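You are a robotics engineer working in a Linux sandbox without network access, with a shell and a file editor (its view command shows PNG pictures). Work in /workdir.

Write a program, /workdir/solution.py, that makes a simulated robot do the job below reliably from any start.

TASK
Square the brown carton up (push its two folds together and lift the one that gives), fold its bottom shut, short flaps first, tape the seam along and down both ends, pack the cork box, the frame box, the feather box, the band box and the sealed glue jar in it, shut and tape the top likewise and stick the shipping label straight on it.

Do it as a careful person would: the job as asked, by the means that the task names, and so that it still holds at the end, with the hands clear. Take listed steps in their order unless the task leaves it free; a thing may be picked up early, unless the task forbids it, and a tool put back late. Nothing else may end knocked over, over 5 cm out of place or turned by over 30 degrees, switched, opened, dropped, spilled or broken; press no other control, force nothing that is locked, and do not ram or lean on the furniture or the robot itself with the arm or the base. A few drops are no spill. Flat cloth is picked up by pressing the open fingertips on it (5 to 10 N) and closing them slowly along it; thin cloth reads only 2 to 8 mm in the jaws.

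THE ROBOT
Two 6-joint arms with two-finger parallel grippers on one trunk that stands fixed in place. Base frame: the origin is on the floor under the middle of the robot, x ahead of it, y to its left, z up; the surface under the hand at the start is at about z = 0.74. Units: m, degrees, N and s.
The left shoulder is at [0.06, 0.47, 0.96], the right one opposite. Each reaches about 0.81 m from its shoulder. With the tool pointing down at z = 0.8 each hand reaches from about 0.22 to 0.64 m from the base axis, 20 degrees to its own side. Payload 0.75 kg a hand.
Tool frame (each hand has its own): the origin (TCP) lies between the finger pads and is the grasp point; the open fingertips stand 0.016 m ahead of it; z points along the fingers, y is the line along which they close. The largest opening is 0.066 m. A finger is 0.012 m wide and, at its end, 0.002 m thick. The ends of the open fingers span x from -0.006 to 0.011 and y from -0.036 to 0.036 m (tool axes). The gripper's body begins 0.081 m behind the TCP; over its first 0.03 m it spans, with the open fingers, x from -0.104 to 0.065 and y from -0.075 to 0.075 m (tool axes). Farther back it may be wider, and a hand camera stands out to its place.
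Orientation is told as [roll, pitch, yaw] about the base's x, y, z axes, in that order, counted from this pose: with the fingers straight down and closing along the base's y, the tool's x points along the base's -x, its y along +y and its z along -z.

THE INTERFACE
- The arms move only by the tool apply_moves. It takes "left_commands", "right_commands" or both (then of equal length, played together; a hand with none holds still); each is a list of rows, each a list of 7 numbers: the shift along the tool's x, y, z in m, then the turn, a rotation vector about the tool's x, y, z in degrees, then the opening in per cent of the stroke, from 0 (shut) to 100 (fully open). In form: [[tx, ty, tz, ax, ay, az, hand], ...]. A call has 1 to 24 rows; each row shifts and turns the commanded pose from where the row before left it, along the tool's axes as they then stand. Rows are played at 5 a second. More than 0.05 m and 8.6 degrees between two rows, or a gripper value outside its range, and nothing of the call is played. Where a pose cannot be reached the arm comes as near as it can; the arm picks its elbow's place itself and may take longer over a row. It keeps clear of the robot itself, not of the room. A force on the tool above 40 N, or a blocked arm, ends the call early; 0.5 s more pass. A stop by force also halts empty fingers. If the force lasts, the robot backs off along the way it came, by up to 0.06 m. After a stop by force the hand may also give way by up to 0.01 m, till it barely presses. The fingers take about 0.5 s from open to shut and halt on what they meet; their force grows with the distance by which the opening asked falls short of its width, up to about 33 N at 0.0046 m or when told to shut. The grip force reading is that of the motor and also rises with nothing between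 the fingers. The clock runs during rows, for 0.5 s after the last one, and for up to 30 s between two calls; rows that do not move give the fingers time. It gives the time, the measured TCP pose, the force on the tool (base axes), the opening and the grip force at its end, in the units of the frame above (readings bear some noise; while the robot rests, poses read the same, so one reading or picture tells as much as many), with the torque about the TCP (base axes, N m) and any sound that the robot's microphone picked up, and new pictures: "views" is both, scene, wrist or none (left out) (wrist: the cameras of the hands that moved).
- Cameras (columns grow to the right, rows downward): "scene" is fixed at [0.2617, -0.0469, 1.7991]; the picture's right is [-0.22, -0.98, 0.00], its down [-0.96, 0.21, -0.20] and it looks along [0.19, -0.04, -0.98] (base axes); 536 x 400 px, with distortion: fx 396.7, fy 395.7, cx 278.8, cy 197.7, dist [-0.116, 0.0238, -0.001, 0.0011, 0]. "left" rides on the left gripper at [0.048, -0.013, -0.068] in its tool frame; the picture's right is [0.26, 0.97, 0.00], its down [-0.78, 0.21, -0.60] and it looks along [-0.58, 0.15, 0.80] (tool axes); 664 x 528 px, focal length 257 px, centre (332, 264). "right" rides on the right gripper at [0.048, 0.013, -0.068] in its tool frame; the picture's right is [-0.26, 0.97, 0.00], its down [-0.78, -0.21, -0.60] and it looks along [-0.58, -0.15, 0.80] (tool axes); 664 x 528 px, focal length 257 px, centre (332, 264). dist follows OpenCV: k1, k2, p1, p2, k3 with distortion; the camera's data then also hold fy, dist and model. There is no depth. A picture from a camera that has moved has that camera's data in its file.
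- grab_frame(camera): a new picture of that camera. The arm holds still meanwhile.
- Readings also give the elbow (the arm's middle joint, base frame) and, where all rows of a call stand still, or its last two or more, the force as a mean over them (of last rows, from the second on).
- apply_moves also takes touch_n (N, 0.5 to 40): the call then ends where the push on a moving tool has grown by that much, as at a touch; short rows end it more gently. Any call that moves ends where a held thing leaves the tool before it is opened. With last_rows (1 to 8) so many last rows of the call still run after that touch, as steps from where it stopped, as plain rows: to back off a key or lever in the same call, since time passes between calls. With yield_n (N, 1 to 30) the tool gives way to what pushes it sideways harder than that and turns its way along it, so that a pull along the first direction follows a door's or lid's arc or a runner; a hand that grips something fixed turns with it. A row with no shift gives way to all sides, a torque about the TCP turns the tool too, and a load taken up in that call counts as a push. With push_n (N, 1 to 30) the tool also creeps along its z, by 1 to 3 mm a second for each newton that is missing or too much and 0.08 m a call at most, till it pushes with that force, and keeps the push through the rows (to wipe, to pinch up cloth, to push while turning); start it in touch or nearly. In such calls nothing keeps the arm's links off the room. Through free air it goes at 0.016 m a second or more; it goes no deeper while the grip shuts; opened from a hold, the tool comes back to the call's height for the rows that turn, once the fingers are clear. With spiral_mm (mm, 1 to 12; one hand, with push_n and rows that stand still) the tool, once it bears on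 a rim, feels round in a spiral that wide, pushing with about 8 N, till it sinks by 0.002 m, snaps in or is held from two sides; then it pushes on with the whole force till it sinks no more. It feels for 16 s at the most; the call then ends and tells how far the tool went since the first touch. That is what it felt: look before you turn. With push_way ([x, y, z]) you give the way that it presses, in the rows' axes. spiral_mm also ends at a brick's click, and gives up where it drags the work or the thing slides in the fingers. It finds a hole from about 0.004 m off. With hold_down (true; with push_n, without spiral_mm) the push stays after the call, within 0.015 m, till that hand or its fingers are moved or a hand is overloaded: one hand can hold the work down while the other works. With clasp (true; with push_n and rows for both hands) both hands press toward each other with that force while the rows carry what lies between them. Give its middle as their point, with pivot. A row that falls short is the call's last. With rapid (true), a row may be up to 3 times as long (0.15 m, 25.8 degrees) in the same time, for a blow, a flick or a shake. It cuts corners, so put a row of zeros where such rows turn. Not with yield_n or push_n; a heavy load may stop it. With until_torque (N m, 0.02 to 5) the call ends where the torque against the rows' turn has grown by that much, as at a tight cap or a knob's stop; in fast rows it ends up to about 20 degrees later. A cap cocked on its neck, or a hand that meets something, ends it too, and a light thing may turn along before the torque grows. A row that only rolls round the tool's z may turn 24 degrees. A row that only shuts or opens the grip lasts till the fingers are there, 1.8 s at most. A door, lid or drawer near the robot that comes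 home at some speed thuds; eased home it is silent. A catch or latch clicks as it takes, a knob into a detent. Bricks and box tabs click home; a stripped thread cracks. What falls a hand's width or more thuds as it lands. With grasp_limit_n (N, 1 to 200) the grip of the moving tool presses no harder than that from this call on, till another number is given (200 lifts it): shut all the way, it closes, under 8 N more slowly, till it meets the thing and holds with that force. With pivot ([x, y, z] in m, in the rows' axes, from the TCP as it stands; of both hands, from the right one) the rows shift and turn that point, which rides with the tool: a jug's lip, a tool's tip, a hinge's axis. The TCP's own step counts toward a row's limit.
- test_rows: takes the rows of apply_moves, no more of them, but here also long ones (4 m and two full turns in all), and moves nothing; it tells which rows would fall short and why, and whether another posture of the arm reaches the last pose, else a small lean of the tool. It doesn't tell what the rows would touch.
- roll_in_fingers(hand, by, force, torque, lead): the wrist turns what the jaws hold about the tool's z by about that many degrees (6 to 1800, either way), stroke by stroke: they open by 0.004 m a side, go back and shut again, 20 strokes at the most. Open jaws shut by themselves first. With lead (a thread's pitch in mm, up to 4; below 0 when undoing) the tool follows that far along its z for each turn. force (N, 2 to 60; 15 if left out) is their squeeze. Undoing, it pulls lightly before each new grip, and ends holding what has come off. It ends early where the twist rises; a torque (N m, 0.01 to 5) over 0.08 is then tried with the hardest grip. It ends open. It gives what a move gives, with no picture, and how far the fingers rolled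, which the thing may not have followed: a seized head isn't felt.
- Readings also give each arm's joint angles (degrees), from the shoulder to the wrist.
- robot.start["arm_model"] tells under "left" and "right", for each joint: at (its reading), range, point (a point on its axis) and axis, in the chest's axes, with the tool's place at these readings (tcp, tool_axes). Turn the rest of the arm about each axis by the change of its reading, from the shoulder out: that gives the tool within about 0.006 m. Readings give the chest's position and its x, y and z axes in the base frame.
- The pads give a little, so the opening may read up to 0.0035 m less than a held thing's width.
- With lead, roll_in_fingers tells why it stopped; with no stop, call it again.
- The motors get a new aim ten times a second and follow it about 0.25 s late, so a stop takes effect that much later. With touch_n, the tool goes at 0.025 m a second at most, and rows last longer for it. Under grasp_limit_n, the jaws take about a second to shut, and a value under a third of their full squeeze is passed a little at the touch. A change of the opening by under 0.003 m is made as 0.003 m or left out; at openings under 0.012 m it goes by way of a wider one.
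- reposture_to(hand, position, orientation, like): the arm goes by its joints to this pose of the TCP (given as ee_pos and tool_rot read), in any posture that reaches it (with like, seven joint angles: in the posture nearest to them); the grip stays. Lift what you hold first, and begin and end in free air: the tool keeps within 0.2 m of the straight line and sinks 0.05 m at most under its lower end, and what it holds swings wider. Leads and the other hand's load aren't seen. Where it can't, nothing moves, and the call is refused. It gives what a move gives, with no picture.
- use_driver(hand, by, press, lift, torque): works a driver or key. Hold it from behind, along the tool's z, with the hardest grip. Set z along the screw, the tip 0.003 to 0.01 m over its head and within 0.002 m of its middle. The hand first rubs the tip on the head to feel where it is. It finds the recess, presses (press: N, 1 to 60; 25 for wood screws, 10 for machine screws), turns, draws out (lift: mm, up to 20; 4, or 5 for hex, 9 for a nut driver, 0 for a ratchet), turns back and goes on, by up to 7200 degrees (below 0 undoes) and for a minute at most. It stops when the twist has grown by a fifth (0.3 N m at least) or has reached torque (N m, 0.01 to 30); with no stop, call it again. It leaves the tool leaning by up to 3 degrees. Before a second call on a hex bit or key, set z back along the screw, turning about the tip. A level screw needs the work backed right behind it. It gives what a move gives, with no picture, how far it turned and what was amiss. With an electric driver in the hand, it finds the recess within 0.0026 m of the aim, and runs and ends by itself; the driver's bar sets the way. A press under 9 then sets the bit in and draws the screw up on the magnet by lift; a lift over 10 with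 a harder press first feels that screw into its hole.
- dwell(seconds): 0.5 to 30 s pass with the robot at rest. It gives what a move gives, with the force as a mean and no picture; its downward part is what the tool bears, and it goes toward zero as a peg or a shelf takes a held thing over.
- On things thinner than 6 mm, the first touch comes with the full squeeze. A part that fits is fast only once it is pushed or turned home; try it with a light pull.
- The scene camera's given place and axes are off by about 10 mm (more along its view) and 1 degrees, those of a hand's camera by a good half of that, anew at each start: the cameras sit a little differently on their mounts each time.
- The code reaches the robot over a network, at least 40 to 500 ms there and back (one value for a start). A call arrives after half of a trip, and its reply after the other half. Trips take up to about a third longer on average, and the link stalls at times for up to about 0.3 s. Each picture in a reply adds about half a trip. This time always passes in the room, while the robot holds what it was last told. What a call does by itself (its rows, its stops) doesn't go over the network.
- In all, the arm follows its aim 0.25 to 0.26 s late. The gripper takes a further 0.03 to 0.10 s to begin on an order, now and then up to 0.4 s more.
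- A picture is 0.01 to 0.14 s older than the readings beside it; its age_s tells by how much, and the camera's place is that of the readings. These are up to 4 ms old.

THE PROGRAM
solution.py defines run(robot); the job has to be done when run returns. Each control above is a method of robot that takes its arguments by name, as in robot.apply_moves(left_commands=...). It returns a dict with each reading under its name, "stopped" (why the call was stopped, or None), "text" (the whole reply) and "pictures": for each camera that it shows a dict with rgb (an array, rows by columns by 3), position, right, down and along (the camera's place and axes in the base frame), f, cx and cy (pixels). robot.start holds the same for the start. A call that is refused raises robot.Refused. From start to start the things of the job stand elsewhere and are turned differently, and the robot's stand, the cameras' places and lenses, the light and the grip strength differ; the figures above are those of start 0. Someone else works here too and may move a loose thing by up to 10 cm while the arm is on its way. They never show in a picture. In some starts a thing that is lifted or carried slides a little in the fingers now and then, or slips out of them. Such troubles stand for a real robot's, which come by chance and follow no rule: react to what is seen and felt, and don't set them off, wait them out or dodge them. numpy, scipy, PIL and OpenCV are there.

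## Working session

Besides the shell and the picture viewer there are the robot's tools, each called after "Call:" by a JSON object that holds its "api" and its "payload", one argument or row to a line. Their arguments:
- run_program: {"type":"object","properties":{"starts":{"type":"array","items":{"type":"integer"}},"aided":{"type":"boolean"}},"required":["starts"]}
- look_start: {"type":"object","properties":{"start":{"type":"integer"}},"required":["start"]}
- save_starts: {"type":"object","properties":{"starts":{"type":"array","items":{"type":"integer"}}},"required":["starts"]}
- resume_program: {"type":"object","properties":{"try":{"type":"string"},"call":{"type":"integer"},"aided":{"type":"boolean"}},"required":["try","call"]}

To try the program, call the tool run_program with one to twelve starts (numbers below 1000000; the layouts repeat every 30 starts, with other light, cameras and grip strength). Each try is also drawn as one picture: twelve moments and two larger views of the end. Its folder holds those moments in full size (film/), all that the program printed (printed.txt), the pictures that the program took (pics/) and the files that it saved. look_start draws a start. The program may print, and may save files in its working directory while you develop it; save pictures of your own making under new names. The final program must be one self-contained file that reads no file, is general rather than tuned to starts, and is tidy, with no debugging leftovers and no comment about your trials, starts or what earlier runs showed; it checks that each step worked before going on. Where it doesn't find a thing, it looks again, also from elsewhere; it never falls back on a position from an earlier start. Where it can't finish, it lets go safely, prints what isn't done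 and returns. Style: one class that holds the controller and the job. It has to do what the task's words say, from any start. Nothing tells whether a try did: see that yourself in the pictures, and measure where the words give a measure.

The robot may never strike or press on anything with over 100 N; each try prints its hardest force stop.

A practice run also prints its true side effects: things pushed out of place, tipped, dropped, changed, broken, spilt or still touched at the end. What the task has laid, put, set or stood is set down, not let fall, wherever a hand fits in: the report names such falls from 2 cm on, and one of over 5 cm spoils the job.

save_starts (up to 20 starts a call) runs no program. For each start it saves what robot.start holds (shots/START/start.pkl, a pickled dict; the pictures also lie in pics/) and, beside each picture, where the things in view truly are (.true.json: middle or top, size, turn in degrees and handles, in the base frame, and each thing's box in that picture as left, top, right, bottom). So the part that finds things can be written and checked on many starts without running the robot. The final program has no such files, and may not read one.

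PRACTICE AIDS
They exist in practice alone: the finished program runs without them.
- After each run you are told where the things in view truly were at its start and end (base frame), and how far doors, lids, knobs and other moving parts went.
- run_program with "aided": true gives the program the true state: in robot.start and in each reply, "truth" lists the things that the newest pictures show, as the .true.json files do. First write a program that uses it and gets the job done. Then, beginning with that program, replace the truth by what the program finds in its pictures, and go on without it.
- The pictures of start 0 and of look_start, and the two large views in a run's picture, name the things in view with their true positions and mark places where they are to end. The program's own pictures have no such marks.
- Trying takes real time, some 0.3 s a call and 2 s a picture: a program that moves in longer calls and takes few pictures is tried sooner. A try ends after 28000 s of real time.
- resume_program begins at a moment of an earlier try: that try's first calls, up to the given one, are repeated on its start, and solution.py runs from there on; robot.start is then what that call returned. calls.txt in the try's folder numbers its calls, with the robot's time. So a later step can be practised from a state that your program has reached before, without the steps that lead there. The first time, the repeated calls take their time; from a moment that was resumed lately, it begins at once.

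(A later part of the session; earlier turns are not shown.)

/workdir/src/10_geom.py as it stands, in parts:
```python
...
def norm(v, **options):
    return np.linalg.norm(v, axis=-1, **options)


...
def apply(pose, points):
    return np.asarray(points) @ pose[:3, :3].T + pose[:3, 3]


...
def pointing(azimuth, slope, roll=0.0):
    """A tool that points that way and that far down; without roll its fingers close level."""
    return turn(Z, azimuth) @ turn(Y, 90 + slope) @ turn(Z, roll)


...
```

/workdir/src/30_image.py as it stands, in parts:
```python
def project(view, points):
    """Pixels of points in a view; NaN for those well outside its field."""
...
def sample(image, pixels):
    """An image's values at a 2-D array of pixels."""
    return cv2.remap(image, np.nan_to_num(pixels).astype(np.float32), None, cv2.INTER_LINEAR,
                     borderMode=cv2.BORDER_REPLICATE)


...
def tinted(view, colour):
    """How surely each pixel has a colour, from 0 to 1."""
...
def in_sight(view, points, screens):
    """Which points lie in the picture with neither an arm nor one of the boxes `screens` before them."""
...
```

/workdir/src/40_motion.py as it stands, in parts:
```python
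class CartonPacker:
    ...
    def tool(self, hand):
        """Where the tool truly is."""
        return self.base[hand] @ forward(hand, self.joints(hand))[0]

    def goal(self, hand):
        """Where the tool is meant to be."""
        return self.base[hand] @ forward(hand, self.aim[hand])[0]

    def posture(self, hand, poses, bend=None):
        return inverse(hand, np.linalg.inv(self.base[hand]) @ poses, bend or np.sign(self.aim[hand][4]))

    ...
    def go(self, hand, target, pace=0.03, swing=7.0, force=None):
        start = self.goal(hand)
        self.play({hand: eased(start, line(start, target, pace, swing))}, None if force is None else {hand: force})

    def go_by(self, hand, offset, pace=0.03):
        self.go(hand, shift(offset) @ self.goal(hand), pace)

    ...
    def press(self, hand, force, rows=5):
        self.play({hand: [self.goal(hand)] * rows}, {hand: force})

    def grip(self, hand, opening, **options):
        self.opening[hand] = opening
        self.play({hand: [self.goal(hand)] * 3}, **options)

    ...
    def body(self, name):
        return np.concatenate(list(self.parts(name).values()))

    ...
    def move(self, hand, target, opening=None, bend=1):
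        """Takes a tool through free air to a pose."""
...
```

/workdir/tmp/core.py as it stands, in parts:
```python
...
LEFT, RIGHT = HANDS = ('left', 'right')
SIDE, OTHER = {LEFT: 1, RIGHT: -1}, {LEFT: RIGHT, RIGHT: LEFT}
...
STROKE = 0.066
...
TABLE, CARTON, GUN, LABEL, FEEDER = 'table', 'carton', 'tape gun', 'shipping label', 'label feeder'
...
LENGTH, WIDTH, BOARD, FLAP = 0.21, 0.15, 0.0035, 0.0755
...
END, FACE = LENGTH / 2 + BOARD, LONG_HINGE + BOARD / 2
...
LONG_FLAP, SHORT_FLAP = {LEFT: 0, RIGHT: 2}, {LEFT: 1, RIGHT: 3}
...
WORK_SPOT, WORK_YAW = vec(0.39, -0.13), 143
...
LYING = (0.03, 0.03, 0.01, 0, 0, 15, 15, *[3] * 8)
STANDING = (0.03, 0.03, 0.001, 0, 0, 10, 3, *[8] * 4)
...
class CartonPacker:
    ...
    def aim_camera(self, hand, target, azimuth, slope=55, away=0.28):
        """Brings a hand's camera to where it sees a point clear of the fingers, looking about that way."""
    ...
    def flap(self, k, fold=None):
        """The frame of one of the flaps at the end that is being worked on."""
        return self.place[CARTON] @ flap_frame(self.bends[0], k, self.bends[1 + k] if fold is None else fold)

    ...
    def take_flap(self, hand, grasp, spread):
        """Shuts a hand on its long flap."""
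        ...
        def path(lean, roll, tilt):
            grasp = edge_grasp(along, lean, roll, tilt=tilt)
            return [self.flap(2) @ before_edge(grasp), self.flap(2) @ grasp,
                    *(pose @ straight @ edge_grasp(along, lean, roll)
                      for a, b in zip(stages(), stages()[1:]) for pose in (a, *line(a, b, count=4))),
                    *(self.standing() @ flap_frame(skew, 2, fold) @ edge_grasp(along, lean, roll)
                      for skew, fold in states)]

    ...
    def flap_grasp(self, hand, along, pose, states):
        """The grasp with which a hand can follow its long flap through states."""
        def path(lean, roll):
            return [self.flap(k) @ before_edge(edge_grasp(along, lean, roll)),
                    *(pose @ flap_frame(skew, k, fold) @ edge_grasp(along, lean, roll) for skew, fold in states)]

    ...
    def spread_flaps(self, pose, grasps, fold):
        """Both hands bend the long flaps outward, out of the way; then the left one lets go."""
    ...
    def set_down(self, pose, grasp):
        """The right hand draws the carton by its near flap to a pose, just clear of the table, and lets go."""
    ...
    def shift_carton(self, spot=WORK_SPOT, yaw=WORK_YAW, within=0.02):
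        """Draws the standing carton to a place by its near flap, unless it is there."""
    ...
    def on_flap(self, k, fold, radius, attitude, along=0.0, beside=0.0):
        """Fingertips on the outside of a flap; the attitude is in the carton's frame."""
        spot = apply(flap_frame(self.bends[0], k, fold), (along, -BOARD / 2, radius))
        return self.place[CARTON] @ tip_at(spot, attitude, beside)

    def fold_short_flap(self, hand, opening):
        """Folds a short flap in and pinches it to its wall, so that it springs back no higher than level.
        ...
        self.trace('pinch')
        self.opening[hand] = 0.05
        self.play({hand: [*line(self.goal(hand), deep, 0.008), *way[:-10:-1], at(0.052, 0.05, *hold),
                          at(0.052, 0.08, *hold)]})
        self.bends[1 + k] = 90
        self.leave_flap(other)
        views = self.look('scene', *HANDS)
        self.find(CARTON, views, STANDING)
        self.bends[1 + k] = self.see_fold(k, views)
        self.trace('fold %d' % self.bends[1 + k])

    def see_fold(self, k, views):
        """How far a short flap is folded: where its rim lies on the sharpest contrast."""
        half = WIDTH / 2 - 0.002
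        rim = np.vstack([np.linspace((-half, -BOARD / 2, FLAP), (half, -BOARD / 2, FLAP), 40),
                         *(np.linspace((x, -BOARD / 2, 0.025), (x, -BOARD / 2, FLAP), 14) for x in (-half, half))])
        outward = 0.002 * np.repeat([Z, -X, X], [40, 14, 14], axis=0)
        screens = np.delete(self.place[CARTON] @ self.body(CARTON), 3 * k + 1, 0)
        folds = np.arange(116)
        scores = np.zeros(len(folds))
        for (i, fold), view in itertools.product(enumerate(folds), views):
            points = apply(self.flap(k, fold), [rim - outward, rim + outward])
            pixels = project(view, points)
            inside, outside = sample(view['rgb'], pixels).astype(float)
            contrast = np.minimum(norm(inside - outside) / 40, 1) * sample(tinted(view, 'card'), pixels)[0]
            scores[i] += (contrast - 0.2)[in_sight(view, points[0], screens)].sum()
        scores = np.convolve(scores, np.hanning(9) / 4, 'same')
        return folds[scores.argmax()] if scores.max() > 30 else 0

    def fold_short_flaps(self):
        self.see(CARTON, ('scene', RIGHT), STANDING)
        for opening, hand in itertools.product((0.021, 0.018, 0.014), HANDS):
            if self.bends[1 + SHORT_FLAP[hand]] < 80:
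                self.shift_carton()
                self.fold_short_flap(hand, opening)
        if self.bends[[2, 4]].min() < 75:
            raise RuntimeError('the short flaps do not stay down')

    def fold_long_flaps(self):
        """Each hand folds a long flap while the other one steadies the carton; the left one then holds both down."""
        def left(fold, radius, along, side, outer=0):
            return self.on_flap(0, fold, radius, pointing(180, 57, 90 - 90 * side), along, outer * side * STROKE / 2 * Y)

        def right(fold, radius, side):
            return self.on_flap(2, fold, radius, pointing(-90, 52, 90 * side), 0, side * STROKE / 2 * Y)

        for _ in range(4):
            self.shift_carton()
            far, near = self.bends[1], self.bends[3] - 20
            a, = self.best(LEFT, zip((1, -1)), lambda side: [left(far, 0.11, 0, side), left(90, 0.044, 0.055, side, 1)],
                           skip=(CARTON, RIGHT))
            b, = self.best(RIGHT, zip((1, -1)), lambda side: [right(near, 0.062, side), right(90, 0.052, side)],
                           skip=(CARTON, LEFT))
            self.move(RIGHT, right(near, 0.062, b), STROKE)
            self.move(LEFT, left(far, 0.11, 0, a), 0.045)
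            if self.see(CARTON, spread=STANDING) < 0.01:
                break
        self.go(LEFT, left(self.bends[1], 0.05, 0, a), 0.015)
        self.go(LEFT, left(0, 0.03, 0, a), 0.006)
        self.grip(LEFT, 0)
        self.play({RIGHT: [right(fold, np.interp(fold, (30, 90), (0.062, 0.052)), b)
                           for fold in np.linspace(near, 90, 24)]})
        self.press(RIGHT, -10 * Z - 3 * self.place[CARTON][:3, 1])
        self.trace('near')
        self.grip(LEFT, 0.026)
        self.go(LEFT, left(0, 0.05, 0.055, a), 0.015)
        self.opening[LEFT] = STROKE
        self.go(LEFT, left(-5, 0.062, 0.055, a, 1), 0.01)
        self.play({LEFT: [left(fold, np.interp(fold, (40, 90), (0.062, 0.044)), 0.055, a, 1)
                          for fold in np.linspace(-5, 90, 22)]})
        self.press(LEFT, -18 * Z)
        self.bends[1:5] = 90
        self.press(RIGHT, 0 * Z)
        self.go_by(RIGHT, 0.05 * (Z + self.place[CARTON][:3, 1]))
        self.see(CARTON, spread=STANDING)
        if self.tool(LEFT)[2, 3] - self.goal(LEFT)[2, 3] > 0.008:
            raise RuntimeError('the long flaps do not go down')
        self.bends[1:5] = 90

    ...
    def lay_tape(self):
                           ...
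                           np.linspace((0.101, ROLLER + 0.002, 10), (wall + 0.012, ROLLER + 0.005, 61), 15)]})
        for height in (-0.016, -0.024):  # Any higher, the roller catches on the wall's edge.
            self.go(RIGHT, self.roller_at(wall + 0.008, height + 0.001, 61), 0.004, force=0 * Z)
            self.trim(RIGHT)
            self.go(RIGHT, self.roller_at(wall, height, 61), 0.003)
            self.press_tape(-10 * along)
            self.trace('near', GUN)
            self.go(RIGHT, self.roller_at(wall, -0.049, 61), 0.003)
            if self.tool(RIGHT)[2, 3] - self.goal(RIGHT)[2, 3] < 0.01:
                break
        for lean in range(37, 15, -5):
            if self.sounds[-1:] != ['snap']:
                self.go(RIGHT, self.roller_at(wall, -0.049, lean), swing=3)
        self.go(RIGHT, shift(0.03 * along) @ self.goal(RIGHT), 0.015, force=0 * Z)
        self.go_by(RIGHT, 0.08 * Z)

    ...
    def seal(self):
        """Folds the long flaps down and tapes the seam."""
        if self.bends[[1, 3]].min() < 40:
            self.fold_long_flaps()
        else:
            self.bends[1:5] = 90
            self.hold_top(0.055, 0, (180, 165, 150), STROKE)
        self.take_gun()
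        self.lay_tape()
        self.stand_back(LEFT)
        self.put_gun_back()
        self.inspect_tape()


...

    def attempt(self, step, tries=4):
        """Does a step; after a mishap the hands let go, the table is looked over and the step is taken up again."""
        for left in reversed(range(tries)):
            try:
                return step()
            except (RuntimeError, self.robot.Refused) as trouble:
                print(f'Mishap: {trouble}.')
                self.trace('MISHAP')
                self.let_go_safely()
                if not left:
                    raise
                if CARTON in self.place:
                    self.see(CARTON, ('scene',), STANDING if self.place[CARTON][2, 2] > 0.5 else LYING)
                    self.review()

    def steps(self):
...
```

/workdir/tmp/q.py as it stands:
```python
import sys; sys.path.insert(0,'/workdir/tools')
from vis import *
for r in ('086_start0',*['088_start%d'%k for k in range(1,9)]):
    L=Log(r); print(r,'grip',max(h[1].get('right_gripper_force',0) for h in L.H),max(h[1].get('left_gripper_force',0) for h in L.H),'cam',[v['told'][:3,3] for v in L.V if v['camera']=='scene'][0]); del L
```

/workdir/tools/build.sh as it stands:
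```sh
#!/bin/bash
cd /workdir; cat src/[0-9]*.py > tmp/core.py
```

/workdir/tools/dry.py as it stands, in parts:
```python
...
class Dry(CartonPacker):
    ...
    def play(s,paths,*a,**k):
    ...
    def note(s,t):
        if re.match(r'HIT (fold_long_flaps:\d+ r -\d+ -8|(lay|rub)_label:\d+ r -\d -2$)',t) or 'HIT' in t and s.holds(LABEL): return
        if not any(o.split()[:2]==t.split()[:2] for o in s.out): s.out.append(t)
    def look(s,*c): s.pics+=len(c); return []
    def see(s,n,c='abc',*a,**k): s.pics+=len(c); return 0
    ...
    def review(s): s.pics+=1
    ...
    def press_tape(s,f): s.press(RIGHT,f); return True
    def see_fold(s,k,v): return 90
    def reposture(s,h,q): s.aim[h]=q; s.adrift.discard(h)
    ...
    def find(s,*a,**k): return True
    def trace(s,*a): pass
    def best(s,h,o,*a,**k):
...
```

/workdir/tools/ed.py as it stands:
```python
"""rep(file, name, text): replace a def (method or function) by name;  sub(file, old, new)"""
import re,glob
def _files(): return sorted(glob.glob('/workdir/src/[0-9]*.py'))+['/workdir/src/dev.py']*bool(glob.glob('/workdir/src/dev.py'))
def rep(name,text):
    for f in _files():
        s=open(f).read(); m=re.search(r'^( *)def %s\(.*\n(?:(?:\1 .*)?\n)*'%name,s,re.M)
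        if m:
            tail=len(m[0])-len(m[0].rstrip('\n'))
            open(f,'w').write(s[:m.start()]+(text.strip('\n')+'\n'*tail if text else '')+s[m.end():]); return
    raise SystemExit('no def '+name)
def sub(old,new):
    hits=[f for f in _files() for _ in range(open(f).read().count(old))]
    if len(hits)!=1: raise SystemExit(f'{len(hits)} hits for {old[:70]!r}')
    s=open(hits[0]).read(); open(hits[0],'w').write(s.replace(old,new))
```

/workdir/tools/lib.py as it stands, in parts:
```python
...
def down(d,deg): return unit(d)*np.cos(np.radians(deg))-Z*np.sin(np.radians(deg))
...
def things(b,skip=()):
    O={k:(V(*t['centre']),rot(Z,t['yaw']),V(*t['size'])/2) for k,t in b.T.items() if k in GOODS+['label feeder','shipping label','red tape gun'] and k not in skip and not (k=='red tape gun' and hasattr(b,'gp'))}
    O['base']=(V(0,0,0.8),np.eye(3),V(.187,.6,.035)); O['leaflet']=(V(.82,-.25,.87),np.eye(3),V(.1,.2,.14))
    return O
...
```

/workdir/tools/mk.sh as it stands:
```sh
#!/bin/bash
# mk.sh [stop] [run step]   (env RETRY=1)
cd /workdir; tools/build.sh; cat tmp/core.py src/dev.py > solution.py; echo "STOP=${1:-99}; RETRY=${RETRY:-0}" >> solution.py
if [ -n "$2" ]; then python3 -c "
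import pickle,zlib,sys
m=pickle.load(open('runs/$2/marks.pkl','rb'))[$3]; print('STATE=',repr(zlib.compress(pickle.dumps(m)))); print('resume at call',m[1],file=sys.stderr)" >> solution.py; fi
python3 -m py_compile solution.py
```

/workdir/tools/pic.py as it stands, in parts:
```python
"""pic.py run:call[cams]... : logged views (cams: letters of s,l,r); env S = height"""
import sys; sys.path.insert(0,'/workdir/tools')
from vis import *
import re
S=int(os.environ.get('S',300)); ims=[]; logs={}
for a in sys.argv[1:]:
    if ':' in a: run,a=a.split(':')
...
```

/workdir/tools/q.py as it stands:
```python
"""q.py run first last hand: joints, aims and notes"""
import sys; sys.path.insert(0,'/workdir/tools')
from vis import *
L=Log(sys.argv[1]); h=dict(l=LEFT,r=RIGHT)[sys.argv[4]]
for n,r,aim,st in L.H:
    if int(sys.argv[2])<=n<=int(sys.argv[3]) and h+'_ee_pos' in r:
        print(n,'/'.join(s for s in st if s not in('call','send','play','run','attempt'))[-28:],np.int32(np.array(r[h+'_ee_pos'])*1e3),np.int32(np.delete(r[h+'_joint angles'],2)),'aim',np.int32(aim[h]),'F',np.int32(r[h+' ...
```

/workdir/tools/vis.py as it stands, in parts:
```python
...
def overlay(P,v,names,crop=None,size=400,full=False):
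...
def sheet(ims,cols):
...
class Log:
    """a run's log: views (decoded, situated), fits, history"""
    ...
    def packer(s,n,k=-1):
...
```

```bash
cd /workdir && cat > tmp/e2.py <<'EOF'
import sys; sys.path.insert(0,'tools')
from ed import *
rep('see_fold','''
    def see_fold(self, k, views):
        """Finds how far a flap is folded: where its rim lies on the sharpest contrast."""
        half = (WIDTH if k % 2 else LENGTH) / 2 - 0.002
        rim = np.vstack([np.linspace((-half, -BOARD / 2, FLAP), (half, -BOARD / 2, FLAP), 40),
                         *(np.linspace((x, -BOARD / 2, 0.025), (x, -BOARD / 2, FLAP), 14) for x in (-half, half))])
        outward = 0.002 * np.repeat([Z, -X, X], [40, 14, 14], axis=0)
        screens = np.delete(self.place[CARTON] @ self.body(CARTON), 3 * k + 1, 0)
        folds = np.arange(116) if k % 2 else np.arange(-45, 76)
        scores = np.zeros(len(folds))
        for view in views:
            card = tinted(view, 'card')
            for i, fold in enumerate(folds):
                points = apply(self.flap(k, fold), [rim - outward, rim + outward])
                pixels = project(view, points)
                inside, outside = sample(view['rgb'], pixels).astype(float)
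                contrast = np.minimum(norm(inside - outside) / 40, 1) * sample(card, pixels)[0]
                scores[i] += (contrast - 0.2)[in_sight(view, points[0], screens)].sum()
        scores = np.convolve(scores, np.hanning(9) / 4, 'same')
        self.bends[1 + k] = folds[scores.argmax()] if scores.max() > 30 else 0
        self.trace('fold %d score %d k%d' % (self.bends[1 + k], scores.max(), k))

    def view_ends(self):
        """Views of the standing carton from above and from both its ends."""
        for hand, side in SIDE.items():
            self.aim_camera(hand, apply(self.place[CARTON], (side * END, 0, 0.03)), WORK_YAW - 90 - 90 * side, 40)
        return self.look('scene', *HANDS)

    def see_long_flaps(self):
        views = self.view_ends()
        for _ in range(2):
            self.find(CARTON, views, STANDING)
            for k in LONG_FLAP.values():
                self.see_fold(k, views)

    def clear_long_flaps(self):
        """Bends long flaps that lean inward out of the way again."""
        if self.bends[[1, 3]].max() > -2:
            pose = self.place[CARTON]
            grasps = {}
            for hand in (RIGHT, LEFT):
                grasps[hand] = self.flap_grasp(hand, 0.07, pose, [(90, 0), (90, -25), (90, -50)])
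                self.take_flap(hand, grasps[hand], STANDING)
            self.spread_flaps(pose, grasps, -50)
            self.set_down(pose, grasps[RIGHT])
''')
sub('''        self.bends[1 + k] = self.see_fold(k, views)
        self.trace('fold %d' % self.bends[1 + k])
''','''        self.see_fold(k, views)
''')
rep('fold_short_flaps','''
    def fold_short_flaps(self):
        """Folds the short flaps till they stay level: any higher, they wedge under the long ones."""
        self.see(CARTON, ('scene', RIGHT), STANDING)
        for opening, hand in itertools.product((0.02, 0.017, 0.014), HANDS):
            if self.bends[1 + SHORT_FLAP[hand]] < 85:
                self.shift_carton()
                self.clear_long_flaps()
                self.fold_short_flap(hand, opening)
        if self.bends[[2, 4]].min() < 80:
            raise RuntimeError('the short flaps do not stay down')
''')
rep('fold_long_flaps','''
    def fold_long_flaps(self):
        """Each hand folds a long flap while the other one steadies the carton; the left one then holds both down."""
        def left(fold, radius, along, side, outer=0):
            attitude = pointing(180, 57, 90 - 90 * side)
            return self.on_flap(0, fold, radius, attitude, along, outer * side * STROKE / 2 * Y)

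        def right(fold, radius, side):
            return self.on_flap(2, fold, radius, pointing(-90, 52, 90 * side), 0, side * STROKE / 2 * Y)

        for _ in range(4):
            self.shift_carton()
            far, near = self.bends[1], self.bends[3] - 20
            a, = self.best(LEFT, zip((1, -1)), lambda a: [left(far, 0.1, 0.035, a), left(90, 0.044, 0.055, a, 1)],
                           skip=(CARTON, RIGHT))
            b, = self.best(RIGHT, zip((1, -1)), lambda b: [right(near, 0.062, b), right(90, 0.052, b)],
                           skip=(CARTON, LEFT))
            self.move(RIGHT, right(near, 0.062, b), STROKE)
            self.move(LEFT, left(far, 0.1, 0.035, a), 0.045)
            if self.see(CARTON, spread=STANDING) < 0.01:
                break
        self.go(LEFT, left(self.bends[1], 0.05, 0.01, a), 0.015)
        self.go(LEFT, left(0, 0.03, 0.005, a), 0.006)
        self.grip(LEFT, 0)
        self.play({RIGHT: [right(fold, np.interp(fold, (30, 90), (0.062, 0.052)), b)
                           for fold in np.linspace(near, 90, 24)]})
        self.press(RIGHT, -10 * Z - 3 * self.place[CARTON][:3, 1])
        self.trace('near')
        if self.lag(RIGHT)[2] > 0.01:
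            raise RuntimeError('the near long flap does not go down')
        self.grip(LEFT, 0.026)
        self.go(LEFT, left(0, 0.05, 0.055, a), 0.015)
        self.opening[LEFT] = STROKE
        self.go(LEFT, left(-5, 0.062, 0.055, a, 1), 0.01)
        self.play({LEFT: [left(fold, np.interp(fold, (40, 90), (0.062, 0.044)), 0.055, a, 1)
                          for fold in np.linspace(-5, 90, 22)]})
        self.press(LEFT, -18 * Z)
        self.press(RIGHT, 0 * Z)
        self.go_by(RIGHT, 0.05 * (Z + self.place[CARTON][:3, 1]))
        ajar, self.bends[1:5] = self.bends.copy(), 90
        if self.lag(LEFT)[2] > 0.008 or self.see(CARTON) > 0.025:
            self.bends = ajar
            raise RuntimeError('the far long flap does not go down')
''')
sub('''        self.grip(LEFT, 0)
        self.play({RIGHT: [right(fold''','''        self.grip(LEFT, 0)
        self.bends[[2, 4]] = 79  # If the long flap jams, the short ones have to go lower.
        self.play({RIGHT: [right(fold''')
sub('''            if self.tool(RIGHT)[2, 3] - self.goal(RIGHT)[2, 3] < 0.01:''','''            if self.lag(RIGHT)[2] < 0.01:''')
sub('''    def posture(self, hand, poses, bend=None):''','''    def lag(self, hand):
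        return (self.tool(hand) - self.goal(hand))[:3, 3]

    def posture(self, hand, poses, bend=None):''')
sub('''        if self.bends[[1, 3]].min() < 40:
            self.fold_long_flaps()''','''        if self.bends[[1, 3]].max() < 40 and self.bends[[2, 4]].min() < 80:
            self.fold_short_flaps()
        if self.bends[[1, 3]].min() < 40:
            self.fold_long_flaps()''')
sub('''                    self.see(CARTON, ('scene',), STANDING if self.place[CARTON][2, 2] > 0.5 else LYING)
                    self.review()
''','''                    self.take_stock()
''')
sub('''    def attempt(self, step, tries=4):''','''    def upright(self):
        return self.place[CARTON][2, 2] > 0.5

    def take_stock(self):
        """Finds out how a mishap has left the carton and the loose things."""
        self.see(CARTON, ('scene',), STANDING if self.upright() else LYING)
        self.review()
        if self.upright() and self.bends[[1, 3]].min() < 40:
            self.see_long_flaps()

    def attempt(self, step, tries=4):''')
EOF
python3 tmp/e2.py && sed -i 's/def see_fold(s,k,v): return 90/def see_fold(s,k,v): s.bends[1+k]=90/' tools/dry.py && grep -n "STANDING" src/*.py | cut -c1-150
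```

```text
src/20_shapes.py:187:STANDING = (0.03, 0.03, 0.001, 0, 0, 10, 3, *[8] * 4)
src/72_stand.py:99:        self.see(CARTON, ('scene', RIGHT), STANDING)
src/72_stand.py:137:            self.take_flap(RIGHT, grasp, STANDING)
src/74_shut.py:26:        self.take_flap(other, self.flap_grasp(other, 0.06, self.place[CARTON], []), STANDING)
src/74_shut.py:32:        self.see(CARTON, ('scene', hand), STANDING)
src/74_shut.py:48:        self.find(CARTON, views, STANDING)
src/74_shut.py:81:            self.find(CARTON, views, STANDING)
src/74_shut.py:92:                self.take_flap(hand, grasps[hand], STANDING)
src/74_shut.py:98:        self.see(CARTON, ('scene', RIGHT), STANDING)
src/74_shut.py:125:            if self.see(CARTON, spread=STANDING) < 0.01:
src/74_shut.py:275:        if not self.find(CARTON, views, STANDING):
src/76_pack.py:106:        self.see(CARTON, ('scene', RIGHT), STANDING)
src/90_run.py:44:        self.see(CARTON, ('scene',), STANDING if self.upright() else LYING)
```

```bash
cd /workdir && cat > tmp/e3.py <<'EOF'
import sys; sys.path.insert(0,'tools')
from ed import *
sub('''        for hand, side in SIDE.items():
            self.aim_camera(hand, apply(self.place[CARTON], (side * END, 0, 0.03)), WORK_YAW - 90 - 90 * side, 40)
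        views = self.look('scene', *HANDS)
        if not''','''        views = self.view_ends()
        if not''')
EOF
python3 tmp/e3.py && RETRY=1 tools/mk.sh 13 097_start11 12
```

```text
resume at call 714
```

Call:
{"api": "resume_program", "payload": {
  "try": "097_start11",
  "call": 714,
  "aided": true
}}

```text
start 11: the program ran to its end; ended at 2245 s after 168 calls; force stops 1, the hardest at 40 N; side effects: none; picture: runs/098_start11/film.png
truly, at the start (base frame, m): cork box middle [0.434, 0.119, 0.753], turned -174.0 degrees; brown carton inside top [0.373, -0.068, 0.818], turned -90.0 degrees; frame box middle [0.458, 0.207, 0.76], turned 165.0 degrees; feather box middle [0.346, 0.287, 0.755], turned -107.0 degrees; band box middle [0.479, 0.324, 0.754], turned -73.0 degrees; sealed glue jar middle [0.613, 0.325, 0.759], turned 22.0 degrees; shipping label middle [0.621, 0.2, 0.815], turned -74.0 degrees; label feeder middle [0.646, 0.207, 0.777], turned -74.0 degrees; brown carton left bottom flap middle [0.333, -0.038, 0.748], turned to 0.0 degrees (shut 90.0, open 0.0); brown carton front bottom flap middle [0.329, -0.068, 0.742], turned to 0.0 degrees (shut 90.0, open 0.0); brown carton left wall middle [0.418, -0.038, 0.748], turned to 2.0 degrees (shut 90.0, open 0.0); brown carton back bottom flap middle [0.329, -0.218, 0.751], turned to 0.0 degrees (shut 90.0, open 0.0); brown carton back wall middle [0.418, -0.218, 0.751], turned to 178.0 degrees (shut 90.0, open 0.0); brown carton left top flap middle [0.503, -0.038, 0.748], turned to 0.0 degrees (shut 90.0, open 0.0); brown carton front top flap middle [0.507, -0.068, 0.742], turned to 0.0 degrees (shut 90.0, open 0.0); brown carton back top flap middle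 [0.507, -0.218, 0.751], turned to 0.0 degrees (shut 90.0, open 0.0)
truly, at the end (base frame, m): brown carton middle [0.439, -0.067, 0.792], turned -38.0 degrees; frame box middle [0.413, -0.146, 0.796], turned -123.0 degrees; feather box middle [0.385, -0.101, 0.761], turned -125.0 degrees; shipping label middle [0.621, 0.2, 0.815], turned -74.0 degrees; glued skirt middle [0.355, -0.658, 0.781], turned 90.0 degrees; glued skirt middle [0.445, -0.658, 0.781], turned 90.0 degrees; glued skirt middle [0.4, -0.742, 0.781], turned 90.0 degrees; glued skirt middle [0.49, -0.742, 0.781], turned 90.0 degrees; glued skirt middle [0.535, -0.658, 0.781], turned 90.0 degrees; blank cork middle [0.335, -0.834, 0.757], turned -90.0 degrees; blank cork middle [0.335, -0.882, 0.757], turned -90.0 degrees
truly, parts that move: brown carton left bottom flap turns from 90 (shut) to 0 (open) degrees: 0 at the start, 0 to 145.9 on the way, 89.7 at the end; brown carton front bottom flap turns from 90 (shut) to 0 (open) degrees: 0 at the start, -24.2 to 90.6 on the way, 89.8 at the end; brown carton left wall turns from 90 (shut) to 0 (open) degrees: 2 at the start, 2 to 135 on the way, 87.4 at the end; brown carton back bottom flap turns from 90 (shut) to 0 (open) degrees: 0 at the start, -22.3 to 90.4 on the way, 90 at the end; brown carton back wall turns from 90 (shut) to 0 (open) degrees: 178 at the start, 45 to 178 on the way, 92.6 at the end; brown carton left top flap turns from 90 (shut) to 0 (open) degrees: 0 at the start, 0 to 147.8 on the way, 89.6 at the end; brown carton front top flap turns from 90 (shut) to 0 (open) degrees: 0 at the start, -52.7 to 90.3 on the way, 53.3 at the end; brown carton back top flap turns from 90 (shut) to 0 (open) degrees: 0 at the start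, -50.8 to 90.3 on the way, 53.3 at the end
```

```bash
cd /workdir; sed 's/ *$//' runs/098_start11/printed.txt | sed -E 's/ (fb|bb|lb|rb)90//g' | cut -c1-190 | head -70
```

```text
STEP 12 shut and tape the top call 714 20:55:25 cpu 1 pics 0
  721 see carto sh0.87 x1 d1 at 391,-142,797/-42 nz90 err 0,-0,-2/0.3 sq 89(91) bt-26 ft-29 rt88 lt78
  NOTE 725 stopped in row 24 (right hand): the force on the tool passed its limit at 40 N (the readings are from after the stop); the commanded pose is now the measured on
Mishap: a move ended early (stopped in row 24 (right hand): the force on the tool passed its limit at 40 N (the readings are from after the stop); the commanded pose is now the measured one)
  725 MISHAP seal:1876 fold_long_flaps:1720 play:631 send:650 at 423,-121,797/-42 nz90 err -32,-22,-2/-0.2 sq 87(91) bt31 lt80 rt88 l e0,0,0 F4,-4,3 r e0,0,0 F-3,-2,4
  736 see carto sh0.08 x7 d57 ?
  741 fold -4 score 43 k0 at 434,-109,797/-41 nz90 err 1,0,-1/0.3 sq 87(93) rt88 lt78 bt6 ft-8 l e-0,1,-1 F1,0,2 r e1,-1,-1 F-10,-2,-1
  741 fold 0 score 6 k2 at 434,-109,797/-41 nz90 err 1,0,-1/0.3 sq 87(93) rt88 lt78 bt6 ft-8 l e-0,1,-1 F1,0,2 r e1,-1,-1 F-10,-2,-1
  741 fold -4 score 43 k0 at 434,-109,797/-41 nz90 err 1,0,-1/0.2 sq 87(93) rt88 lt78 bt6 ft-8 l e-0,1,-1 F1,0,2 r e1,-1,-1 F-10,-2,-1
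  741 fold 0 score 7 k2 at 434,-109,797/-41 nz90 err 1,0,-1/0.2 sq 87(93) rt88 lt78 bt6 ft-8 l e-0,1,-1 F1,0,2 r e1,-1,-1 F-10,-2,-1
  742 see carto sh0.84 x1 d0 at 434,-109,797/-41 nz90 err 1,0,-1/0.2 sq 87(93) rt88 lt78 bt6 ft-8
  747 see carto sh0.90 x1 d1 at 434,-109,797/-41 nz90 err 1,-1,-1/0.1 sq 87(92) bt6 rt88 lt78 ft-8
  755 see carto sh0.88 x1 d3 at 390,-131,797/-37 nz90 err 1,-1,-1/0.2 sq 87(92) bt6 rt88 lt78 ft-8
  757 see carto sh0.74 x1 d1 at 390,-131,797/-37 nz90 err 1,-1,-1/0.2 sq 87(93) bt6 rt88 ft-8 lt78
  763 see carto sh0.83 x1 d1 at 390,-131,797/-37 nz90 err 1,-1,-1/0.3 sq 87(93) bt6 rt88 ft-8 lt78
  768 spread at 391,-132,797/-39 nz90 err 0,0,-1/1.9 sq 87(93) ft-47 bt-47 lt78 rt88 l e-2,-0,-0 F-2,-2,2 r e0,-1,2 F1,0,6
  776 see carto sh0.80 x1 d3 at 389,-130,797/-38 nz90 err 1,-0,-1/0.1 sq 87(93) ft-22 bt-24 lt78 rt88
  779 see carto sh0.75 x1 d0 at 389,-130,797/-38 nz90 err 1,-1,-1/0.1 sq 87(93) bt-24 rt88 lt78 ft-22
  785 see carto sh0.85 x1 d1 at 389,-130,797/-38 nz90 err -0,-1,-1/-0.4 sq 87(93) bt-23 rt88 lt78 ft-22
  786 short at 389,-130,797/-38 nz90 err -0,-1,-1/-0.4 sq 87(93) bt-23 lt78 rt88 ft-22 l e-0,1,0 F-6,12,-1 r e-1,0,-1 F-4,-2,-0
  NOTE 789 stopped in row 3 (left hand): the held thing left the tool; the commanded pose is now the measured one
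  NOTE 791 stopped in row 3 (left hand): the held thing left the tool; the commanded pose is now the measured one
  793 pinch at 390,-133,797/-38 nz90 err -2,2,-1/-0.2 sq 87(93) lt148 bt-23 rt88 ft-22 l e2,-3,5 F8,-11,-0 r e1,-2,-1 F-1,1,0
  797 fold 87 score 88 k1 at 390,-133,797/-38 nz90 err 0,0,-1/0.1 sq 87(93) lt86 bt-23 rt87 ft-22 l e-0,-0,-4 F1,-3,-2 r e-1,1,-0 F-2,0,-5
  802 see carto sh0.85 x1 d1 at 390,-133,797/-38 nz90 err 1,-0,-2/0.3 sq 87(93) ft-22 lt86 rt87 bt-23
  807 see carto sh0.81 x1 d1 at 390,-133,797/-38 nz90 err 1,0,-2/0.2 sq 87(93) ft-22 lt86 rt87 bt-23
  808 short at 390,-133,797/-38 nz90 err 1,0,-2/0.2 sq 87(93) ft-22 rt87 lt86 bt-23 l e-2,-0,-3 F4,-4,1 r e1,-0,2 F11,6,-0
  813 pinch at 391,-132,797/-38 nz90 err 1,-0,-2/-0.2 sq 87(93) rt145 ft-21 lt86 bt-23 l e-2,0,-3 F3,-3,0 r e-2,3,3 F-4,-0,3
  817 fold 89 score 75 k3 at 391,-133,797/-38 nz90 err 0,-0,-1/0.1 sq 87(94) rt88 ft-21 bt-23 lt86 l e-0,0,2 F-1,2,-4 r e-1,0,2 F-2,0,-6
  821 see carto sh0.85 x1 d1 at 390,-133,797/-38 nz90 err 0,0,-2/0.2 sq 87(93) bt-23 ft-21 lt86 rt88
  826 near at 394,-130,797/-38 nz90 err -3,-3,-2/0.5 sq 87(93) bt90 rt90 lt90 l e3,1,1 F-3,9,1 r e-0,1,0 F2,-1,8
  834 see carto sh0.89 x1 d5 at 395,-129,797/-38 nz90 err -0,1,-2/0.1 sq 87(93) lt90 bt90 ft90 rt90
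  836 see tape  sh0.61 x1 d0 err 5,0,-0/-0
  839 see tape  sh0.76 x1 d0 err 5,0,-0/-0
  847 grip 0.38 [ 1. -1. -9. -0.  3. -0.] err -23,-28,-8/38 tilt94 l e-0,-1,2 F2,-6,22 r e-1,-0,-3 F2,-1,-1
  848 see carto sh0.85 x1 d1 at 395,-129,797/-38 nz90 err 0,1,-1/-0.2 sq 87(93) lt90 bt90 ft90 rt90
  851 wall err -23,-27,-9/15 tilt94 l e-0,-1,2 F1,-4,23 r e2,-0,0 F11,2,-5
  NOTE 855 stopped in row 4 (right hand): the held thing left the tool; the commanded pose is now the measured one
Mishap: a move ended early (stopped in row 4 (right hand): the held thing left the tool; the commanded pose is now the measured one).
  855 MISHAP seal:1881 lay_tape:1811 go:677 play:631 send:650 at 394,-129,797/-38 nz90 err 0,1,-1/0.0 sq 87(93) lt90 bt90 ft90 rt90 l e0,0,0 F-2,4,4 r e0,0,0 F-0,-0,-0
  863 see carto sh0.77 x1 d2 ?
Mishap: the right hand has no room to work.
  868 MISHAP seal:1880 take_gun:1759 gun_twist:1747 best:785 at 394,-128,797/-38 nz90 err 1,-2,-2/0.7 sq 87(93) lt90 ft90 bt90 rt90 l e-1,-1,3 F6,-14,21
  873 see carto sh0.78 x1 d2 ?
Mishap: the right hand has no room to work.
  878 MISHAP seal:1880 take_gun:1759 gun_twist:1747 best:785 at 393,-127,797/-38 nz90 err 1,-1,-2/0.7 sq 87(93) lt90 ft90 bt90 rt90 l e-3,-2,4 F3,-4,20
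ERR 882 RuntimeError('the right hand has no room to work') ['attempt:2176', 'seal:1880', 'take_gun:1759', 'gun_twist:1747', 'best:785']
END 21:03:20 cpu 11 pics 52
```

```bash
cd /workdir && S=380 python3 tools/pic.py 098_start11:847 848l; python3 tools/q.py 098_start11 840 856 r | cut -c1-200; python3 - <<'EOF'
import sys; sys.path.insert(0,'tools')
from vis import *
L=Log('098_start11')
for n,r,aim,st in L.H:
    if 840<=n<=864:
        t=[t for t in r.get('truth',[]) or [] if 'gun' in t['name']]
        print(n,r.get('right_grip_width'),r.get('right_gripper_force'),t and {k:t[0][k] for k in ('centre','yaw','tilt')})
EOF
```

```text
840 seal/take_gun/pick/go [ 436 -415  790] [  4  18 140 154  18  14] aim [  3  17 140 156  18  13] F [-3  1  4]
841 seal/take_gun/pick/go [ 437 -415  759] [  4  25 139 160  25   8] aim [  3  25 139 162  25   6] F [-5  0  3]
842 seal/take_gun/pick/grip [ 437 -414  759] [  3  25 139 158  25   8] aim [  3  25 139 162  25   6] F [-5  0  5]
843 <module>/seal/take_gun [ 476 -482  923] [  0  15  95  -3  68 142] aim [  0  14  94   0  71 140] F [ 0  0 -9]
844 <module>/seal/take_gun [ 476 -483  933] [  0  15  94  -4  70 142] aim [  0  14  94   0  71 140] F [ 0  0 -8]
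845 seal/lay_tape/move/travel [ 521 -277 1080] [ 11   7  87  36  57 -12] aim [ 14  12  87  43  47 -56] F [ 2  0 -6]
846 seal/lay_tape/move/travel [ 552 -239 1048] [ 15  13  87  40  47 -55] aim [ 14  12  87  43  47 -56] F [1 0 0]
847 ay_tape/check_grip/look/look [ 552 -239 1048] [ 15  13  87  40  46 -55] aim [ 14  12  87  43  47 -56] F [2 0 0]
848 lay_tape/see/see/look/look [ 552 -239 1048] [ 15  13  87  40  46 -55] aim [ 14  12  87  43  47 -56] F [1 0 0]
849 seal/lay_tape/touch/go [ 566 -252  962] [ 10  23  90  54  47 -66] aim [  9  22  89  57  48 -68] F [1 1 0]
850 seal/lay_tape/touch/trim [ 566 -252  963] [ 10  23  90  55  47 -67] aim [  9  22  89  57  48 -68] F [-2  0 -3]
851 seal/lay_tape/touch/go [ 556 -243  965] [ 11  21  92  55  46 -67] aim [ 11  20  92  58  46 -68] F [11  1 -5]
852 al/lay_tape/press_tape/press [ 546 -232  962] [ 12  21  93  57  47 -64] aim [ 11  20  92  58  46 -68] F [ 1 -3 -3]
853 al/lay_tape/press_tape/press [ 543 -227  961] [ 13  21  93  57  47 -63] aim [ 11  20  92  58  46 -68] F [ 5 -2 -1]
854 al/lay_tape/press_tape/press [ 540 -221  961] [ 14  21  93  58  47 -61] aim [ 11  20  92  58  46 -68] F [ 3 -2  0]
855 seal/lay_tape/go [ 560 -241  968] [ 11  22  90  56  48 -64] aim [  8  23  88  57  49 -68] F [0 0 0] stopped in row 4
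856 o_safely/clear_hand/withdraw [ 560 -241  968] [ 11  22  90  56  48 -64] aim [ 10  22  90  59  49 -66] F [0 0 0]
840 0.0659 0.1 {'centre': [0.479, -0.396, 0.769], 'yaw': 15.0, 'tilt': 0}
841 0.0659 0.0 {'centre': [0.479, -0.396, 0.769], 'yaw': 15.0, 'tilt': 0}
842 0.0218 20.9 {'centre': [0.48, -0.397, 0.769], 'yaw': 15.0, 'tilt': 0}
843 0.0218 21.4 {'centre': [0.474, -0.463, 0.879], 'yaw': 38.0, 'tilt': 45}
844 0.0218 21.1 {'centre': [0.474, -0.463, 0.889], 'yaw': 38.0, 'tilt': 45}
845 0.0218 21.3 {'centre': [0.544, -0.266, 1.043], 'yaw': 107.0, 'tilt': 92}
846 0.0218 21.1 {'centre': [0.582, -0.231, 1.014], 'yaw': 109.0, 'tilt': 94}
847 0.0218 20.6 {'centre': [0.582, -0.231, 1.014], 'yaw': 109.0, 'tilt': 94}
848 0.0218 20.7 {'centre': [0.582, -0.231, 1.014], 'yaw': 109.0, 'tilt': 94}
849 0.0218 21.0 {'centre': [0.593, -0.241, 0.928], 'yaw': 129.0, 'tilt': 93}
850 0.0218 21.1 {'centre': [0.594, -0.24, 0.93], 'yaw': 127.0, 'tilt': 94}
851 0.0218 21.2 {'centre': [0.583, -0.231, 0.931], 'yaw': 127.0, 'tilt': 94}
852 0.0237 21.1 {'centre': [0.574, -0.225, 0.928], 'yaw': 135.0, 'tilt': 90}
853 0.0243 20.6 {'centre': [0.572, -0.221, 0.927], 'yaw': 137.0, 'tilt': 90}
854 0.025 21.3 {'centre': [0.569, -0.216, 0.927], 'yaw': 146.0, 'tilt': 88}
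855 0.0 14.4 {'centre': [0.697, -0.302, 0.769], 'yaw': 103.0, 'tilt': 0}
856 0.0 14.9 {'centre': [0.697, -0.302, 0.769], 'yaw': 103.0, 'tilt': 0}
857 0.0 14.7 {'centre': [0.697, -0.302, 0.769], 'yaw': 103.0, 'tilt': 0}
858 0.0 15.2 {'centre': [0.697, -0.302, 0.769], 'yaw': 103.0, 'tilt': 0}
859 0.0 14.6 {'centre': [0.697, -0.302, 0.769], 'yaw': 103.0, 'tilt': 0}
860 0.0301 0.0 {'centre': [0.697, -0.302, 0.769], 'yaw': 103.0, 'tilt': 0}
861 0.0301 0.0 []
862 0.0301 0.1 []
863 None None []
864 None None []
```

View /workdir/tmp/a.png

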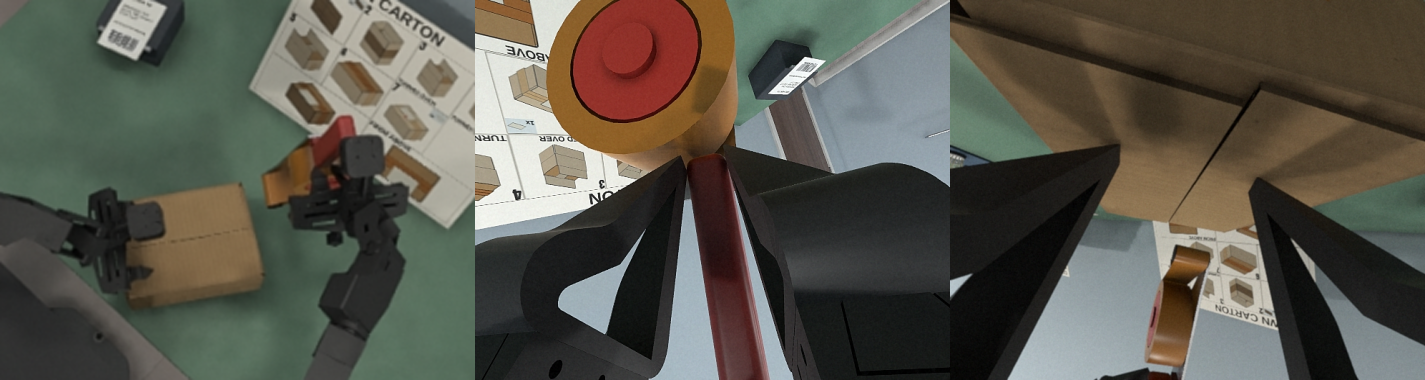

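```bash
cd /workdir && for d in runs/091_* runs/097_*; do echo "${d#runs/} $(sed 's/ *$//' $d/printed.txt | grep -E " grip .*tilt(8|9|10)[0-9]" | sed -E 's/ +/ /g; s/ l e.*//' | head -3| tr '\n' '|')"; done | cut -c1-220; ls -la runs/*/log.pkl | tail -20 | awk '{print $5,$9}' | tr '\n' ' '; python3 - <<'EOF'
import sys; sys.path.insert(0,'tools')
from vis import *
L=Log('098_start11')
print([(n,r.get('left_gripper_force'),r.get('right_gripper_force')) for n,r,aim,st in L.H if 'grip' in st[-5:]])
print([r['text'] for n,r,aim,st in L.H if n==842])
EOF
```

```text
091_start1 
091_start2  264 grip 0.66 [ 0. 0. -0. 0. 0. 0.] err 1,-0,-4/0 tilt90| 727 grip 0.61 [ 1. 0. -2. 0. 1. 0.] err 2,-0,-5/-3 tilt90|
091_start3  271 grip 0.43 [ 3. 1. -26. 0. 8. 0.] err 1,1,-5/1 tilt98| 672 grip 0.56 [ 3. 0. -4. -0. 2. 0.] err 0,0,-4/3 tilt92| 753 grip 0.56 [ 2. 1. -28. -0. 9. 0.] err 1,1,-4/0 tilt97|
091_start4  231 grip 0.50 [-1. -2. 7. -0. -1. -0.] err 1,-0,-2/-5 tilt88| 310 grip 0.48 [ 2. -1. -9. -0. 4. -0.] err 2,0,-4/-3 tilt92| 729 grip 0.56 [-4. -1. 6. -0. -2. -0.] err 1,1,-3/-5 tilt87|
091_start5  220 grip 0.56 [ 4. 1. -29. 0. 7. 0.] err -4,2,-9/7 tilt99| 635 grip 0.58 [ 8. 2. -20. 0. 5. 1.] err -4,1,-10/21 tilt98| 715 grip 0.57 [ 3. 0. -31. 0. 10. 0.] err -4,0,-6/-4 tilt98|
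091_start6 
091_start7  222 grip 0.58 [-2. 0. -2. 0. -0. 0.] err -1,0,-5/4 tilt90| 681 grip 0.60 [ 0. -1. 3. 0. -1. -0.] err -2,-0,-5/4 tilt89| 762 grip 0.64 [ 0. 1. 5. -0. -2. 0.] err -2,-0,-6/7 tilt87|
091_start8  314 grip 0.56 [ 2. -1. 1. 0. 0. -0.] err -1,-1,-5/2 tilt90| 760 grip 0.62 [ 4. -0. -5. 0. 1. 0.] err 0,0,-6/-4 tilt90| 841 grip 0.59 [ 1. -2. -9. 0. 2. -0.] err 2,2,-5/-10 tilt89|
097_start10  255 grip 0.49 [ 2. 0. -9. 0. 2. 0.] err 1,-0,-6/-7 tilt91| 697 grip 0.55 [ 0. 1. -12. 0. 3. 0.] err 1,1,-6/-9 tilt92|
097_start11  280 grip 0.67 [ 2. 1. -34. 0. 10. 0.] err -0,1,-5/-6 tilt99| 748 grip 0.70 [ 4. -0. -31. 0. 9. 0.] err 0,1,-5/-3 tilt99| 758 grip 0.71 [ 3. -2. 18. 0. -6. -0.] err -1,-1,-7/-25 tilt89|
097_start12 
097_start13 
097_start14 
097_start15 
097_start16  258 grip 0.62 [ 2. 1. -6. -0. 1. 0.] err 1,-1,-6/11 tilt92| 687 grip 0.69 [ 3. -0. -3. -0. 0. -0.] err 1,-2,-6/8 tilt91|
097_start31 
097_start36  336 grip 0.57 [ 3. -1. 3. -0. -1. -0.] err 5,1,-5/14 tilt90| 716 grip 0.61 [ 1. -1. 5. -0. -2. -0.] err 4,1,-5/15 tilt90|
097_start37  228 grip 0.63 [ -1. -1. -11. 1. 2. -0.] err -2,-0,-6/-7 tilt91|
097_start38 
097_start9  254 grip 0.55 [ -1. -2. -30. 0. 10. -1.] err -1,-0,-5/1 tilt99| 680 grip 0.54 [ 0. -3. -30. 0. 10. -1.] err -1,1,-4/1 tilt99|
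6649202 runs/084_start0/log.pkl 11975396 runs/086_start0/log.pkl 3293909 runs/087_start0/log.pkl 25112689 runs/088_start1/log.pkl 24899246 runs/088_start2/log.pkl 21056974 runs/088_start6/log.pkl 2273416 runs/089_start3/log.pkl 9125 runs/090_start0/log.pkl 36552466 runs/091_start1/log.pkl 36823649 runs/091_start6/log.pkl 170420 runs/093_start7/log.pkl 4757925 runs/094_start7/log.pkl 156475 runs/095_start0/log.pkl 605206 runs/096_start0/log.pkl 606524 runs/096_start13/log.pkl 609562 runs/096_start6/log.pkl 38208342 runs/097_start13/log.pkl 34085385 runs/097_start14/log.pkl 39858881 runs/097_start38/log.pkl 21920362 runs/098_start11/log.pkl [(724, 21.0, 0.1), (727, 0.5, 0.0), (750, 0.2, 21.1), (753, 0.0, 0.1), (760, 0.1, 20.9), (766, 21.0, 20.7), (770, 0.1, 21.1), (774, 0.1, 0.0), (782, 0.1, 21.1), (795, 0.1, 0.0), (805, 20.2, 0.1), (815, 0.0, 0.0), (824, 20.5, 0.1), (827, 0.0, 0.0), (842, 0.0, 20.9), (860, 0.1, 0.0)]
["time_s: 2138.6\nleft_ee_pos: [0.3398, -0.0975, 0.8615]\nleft_tool_rot: [-0.8, -33.2, -39.0]\nleft_ft_force: [1.8, -7.0, 21.2]\nleft_mean force: [1.93, -6.64, 21.34]\nleft_moment: [0.14, -0.31, -0.15]\nleft_grip_width: 0.0653\nleft_gripper_force: 0.0\nleft_joint angles: [68.4, 44.4, 0.0, 65.8, -22.4, 41.9, 42.1]\nleft_elbow: [0.1529, 0.2351, 1.132]\nright_ee_pos: [0.4377, -0.4149, 0.7592]\nright_tool_rot: [-0.1, 39.0, -162.4]\nright_ft_force: [-5.6, 0.4, 5.4]\nright_mean force: [-4.98, 0.43, 4.66]\nright_moment: [-0.12, 0.19, 0.12]\nright_grip_width: 0.0218\nright_gripper_force: 20.9\nright_joint angles: [3.7, 25.6, 0.0, 139.8, 158.9, 25.1, 8.3]\nright_elbow: [0.243, -0.4581, 1.2048]\nright joints allow a turn about the tool's z of: [160.0, -180.0]\nchest position: [-0.0002, 0.0002, 0.96]\nchest axes: [[1.0, 0.0, 0.0003], [0.0, 1.0, 0.0], [-0.0003, 0.0, 1.0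]]\nstops so far: 1, the hardest at 40 N"]
```

```bash
cd /workdir && python3 - <<'EOF'
import sys; sys.path.insert(0,'tools')
from vis import *
ims=[]
for run in sorted(glob.glob('runs/0[6-9]*/log.pkl'))[::-1]:
    if os.path.getsize(run)>25e6: continue
    try: L=Log(run.split('/')[1])
    except Exception as e: continue
    ns=sorted({f[0] for f in L.F if f[1]==GUN and pickle.loads(f[6])['held']})
    if ns:
        print(run,ns)
        try:
            P,f=L.packer(ns[0]); ims+=[overlay(P,L.view(i),[GUN],False,500,True) for i in f[2] if L.V[i]['camera']=='right']
        except Exception as e: print(e)
    if len(ims)>=3: break
sheet(ims,3)
EOF
```

```text
runs/098_start11/log.pkl [847]
runs/094_start7/log.pkl [684, 723]
runs/086_start0/log.pkl [672, 712]
```

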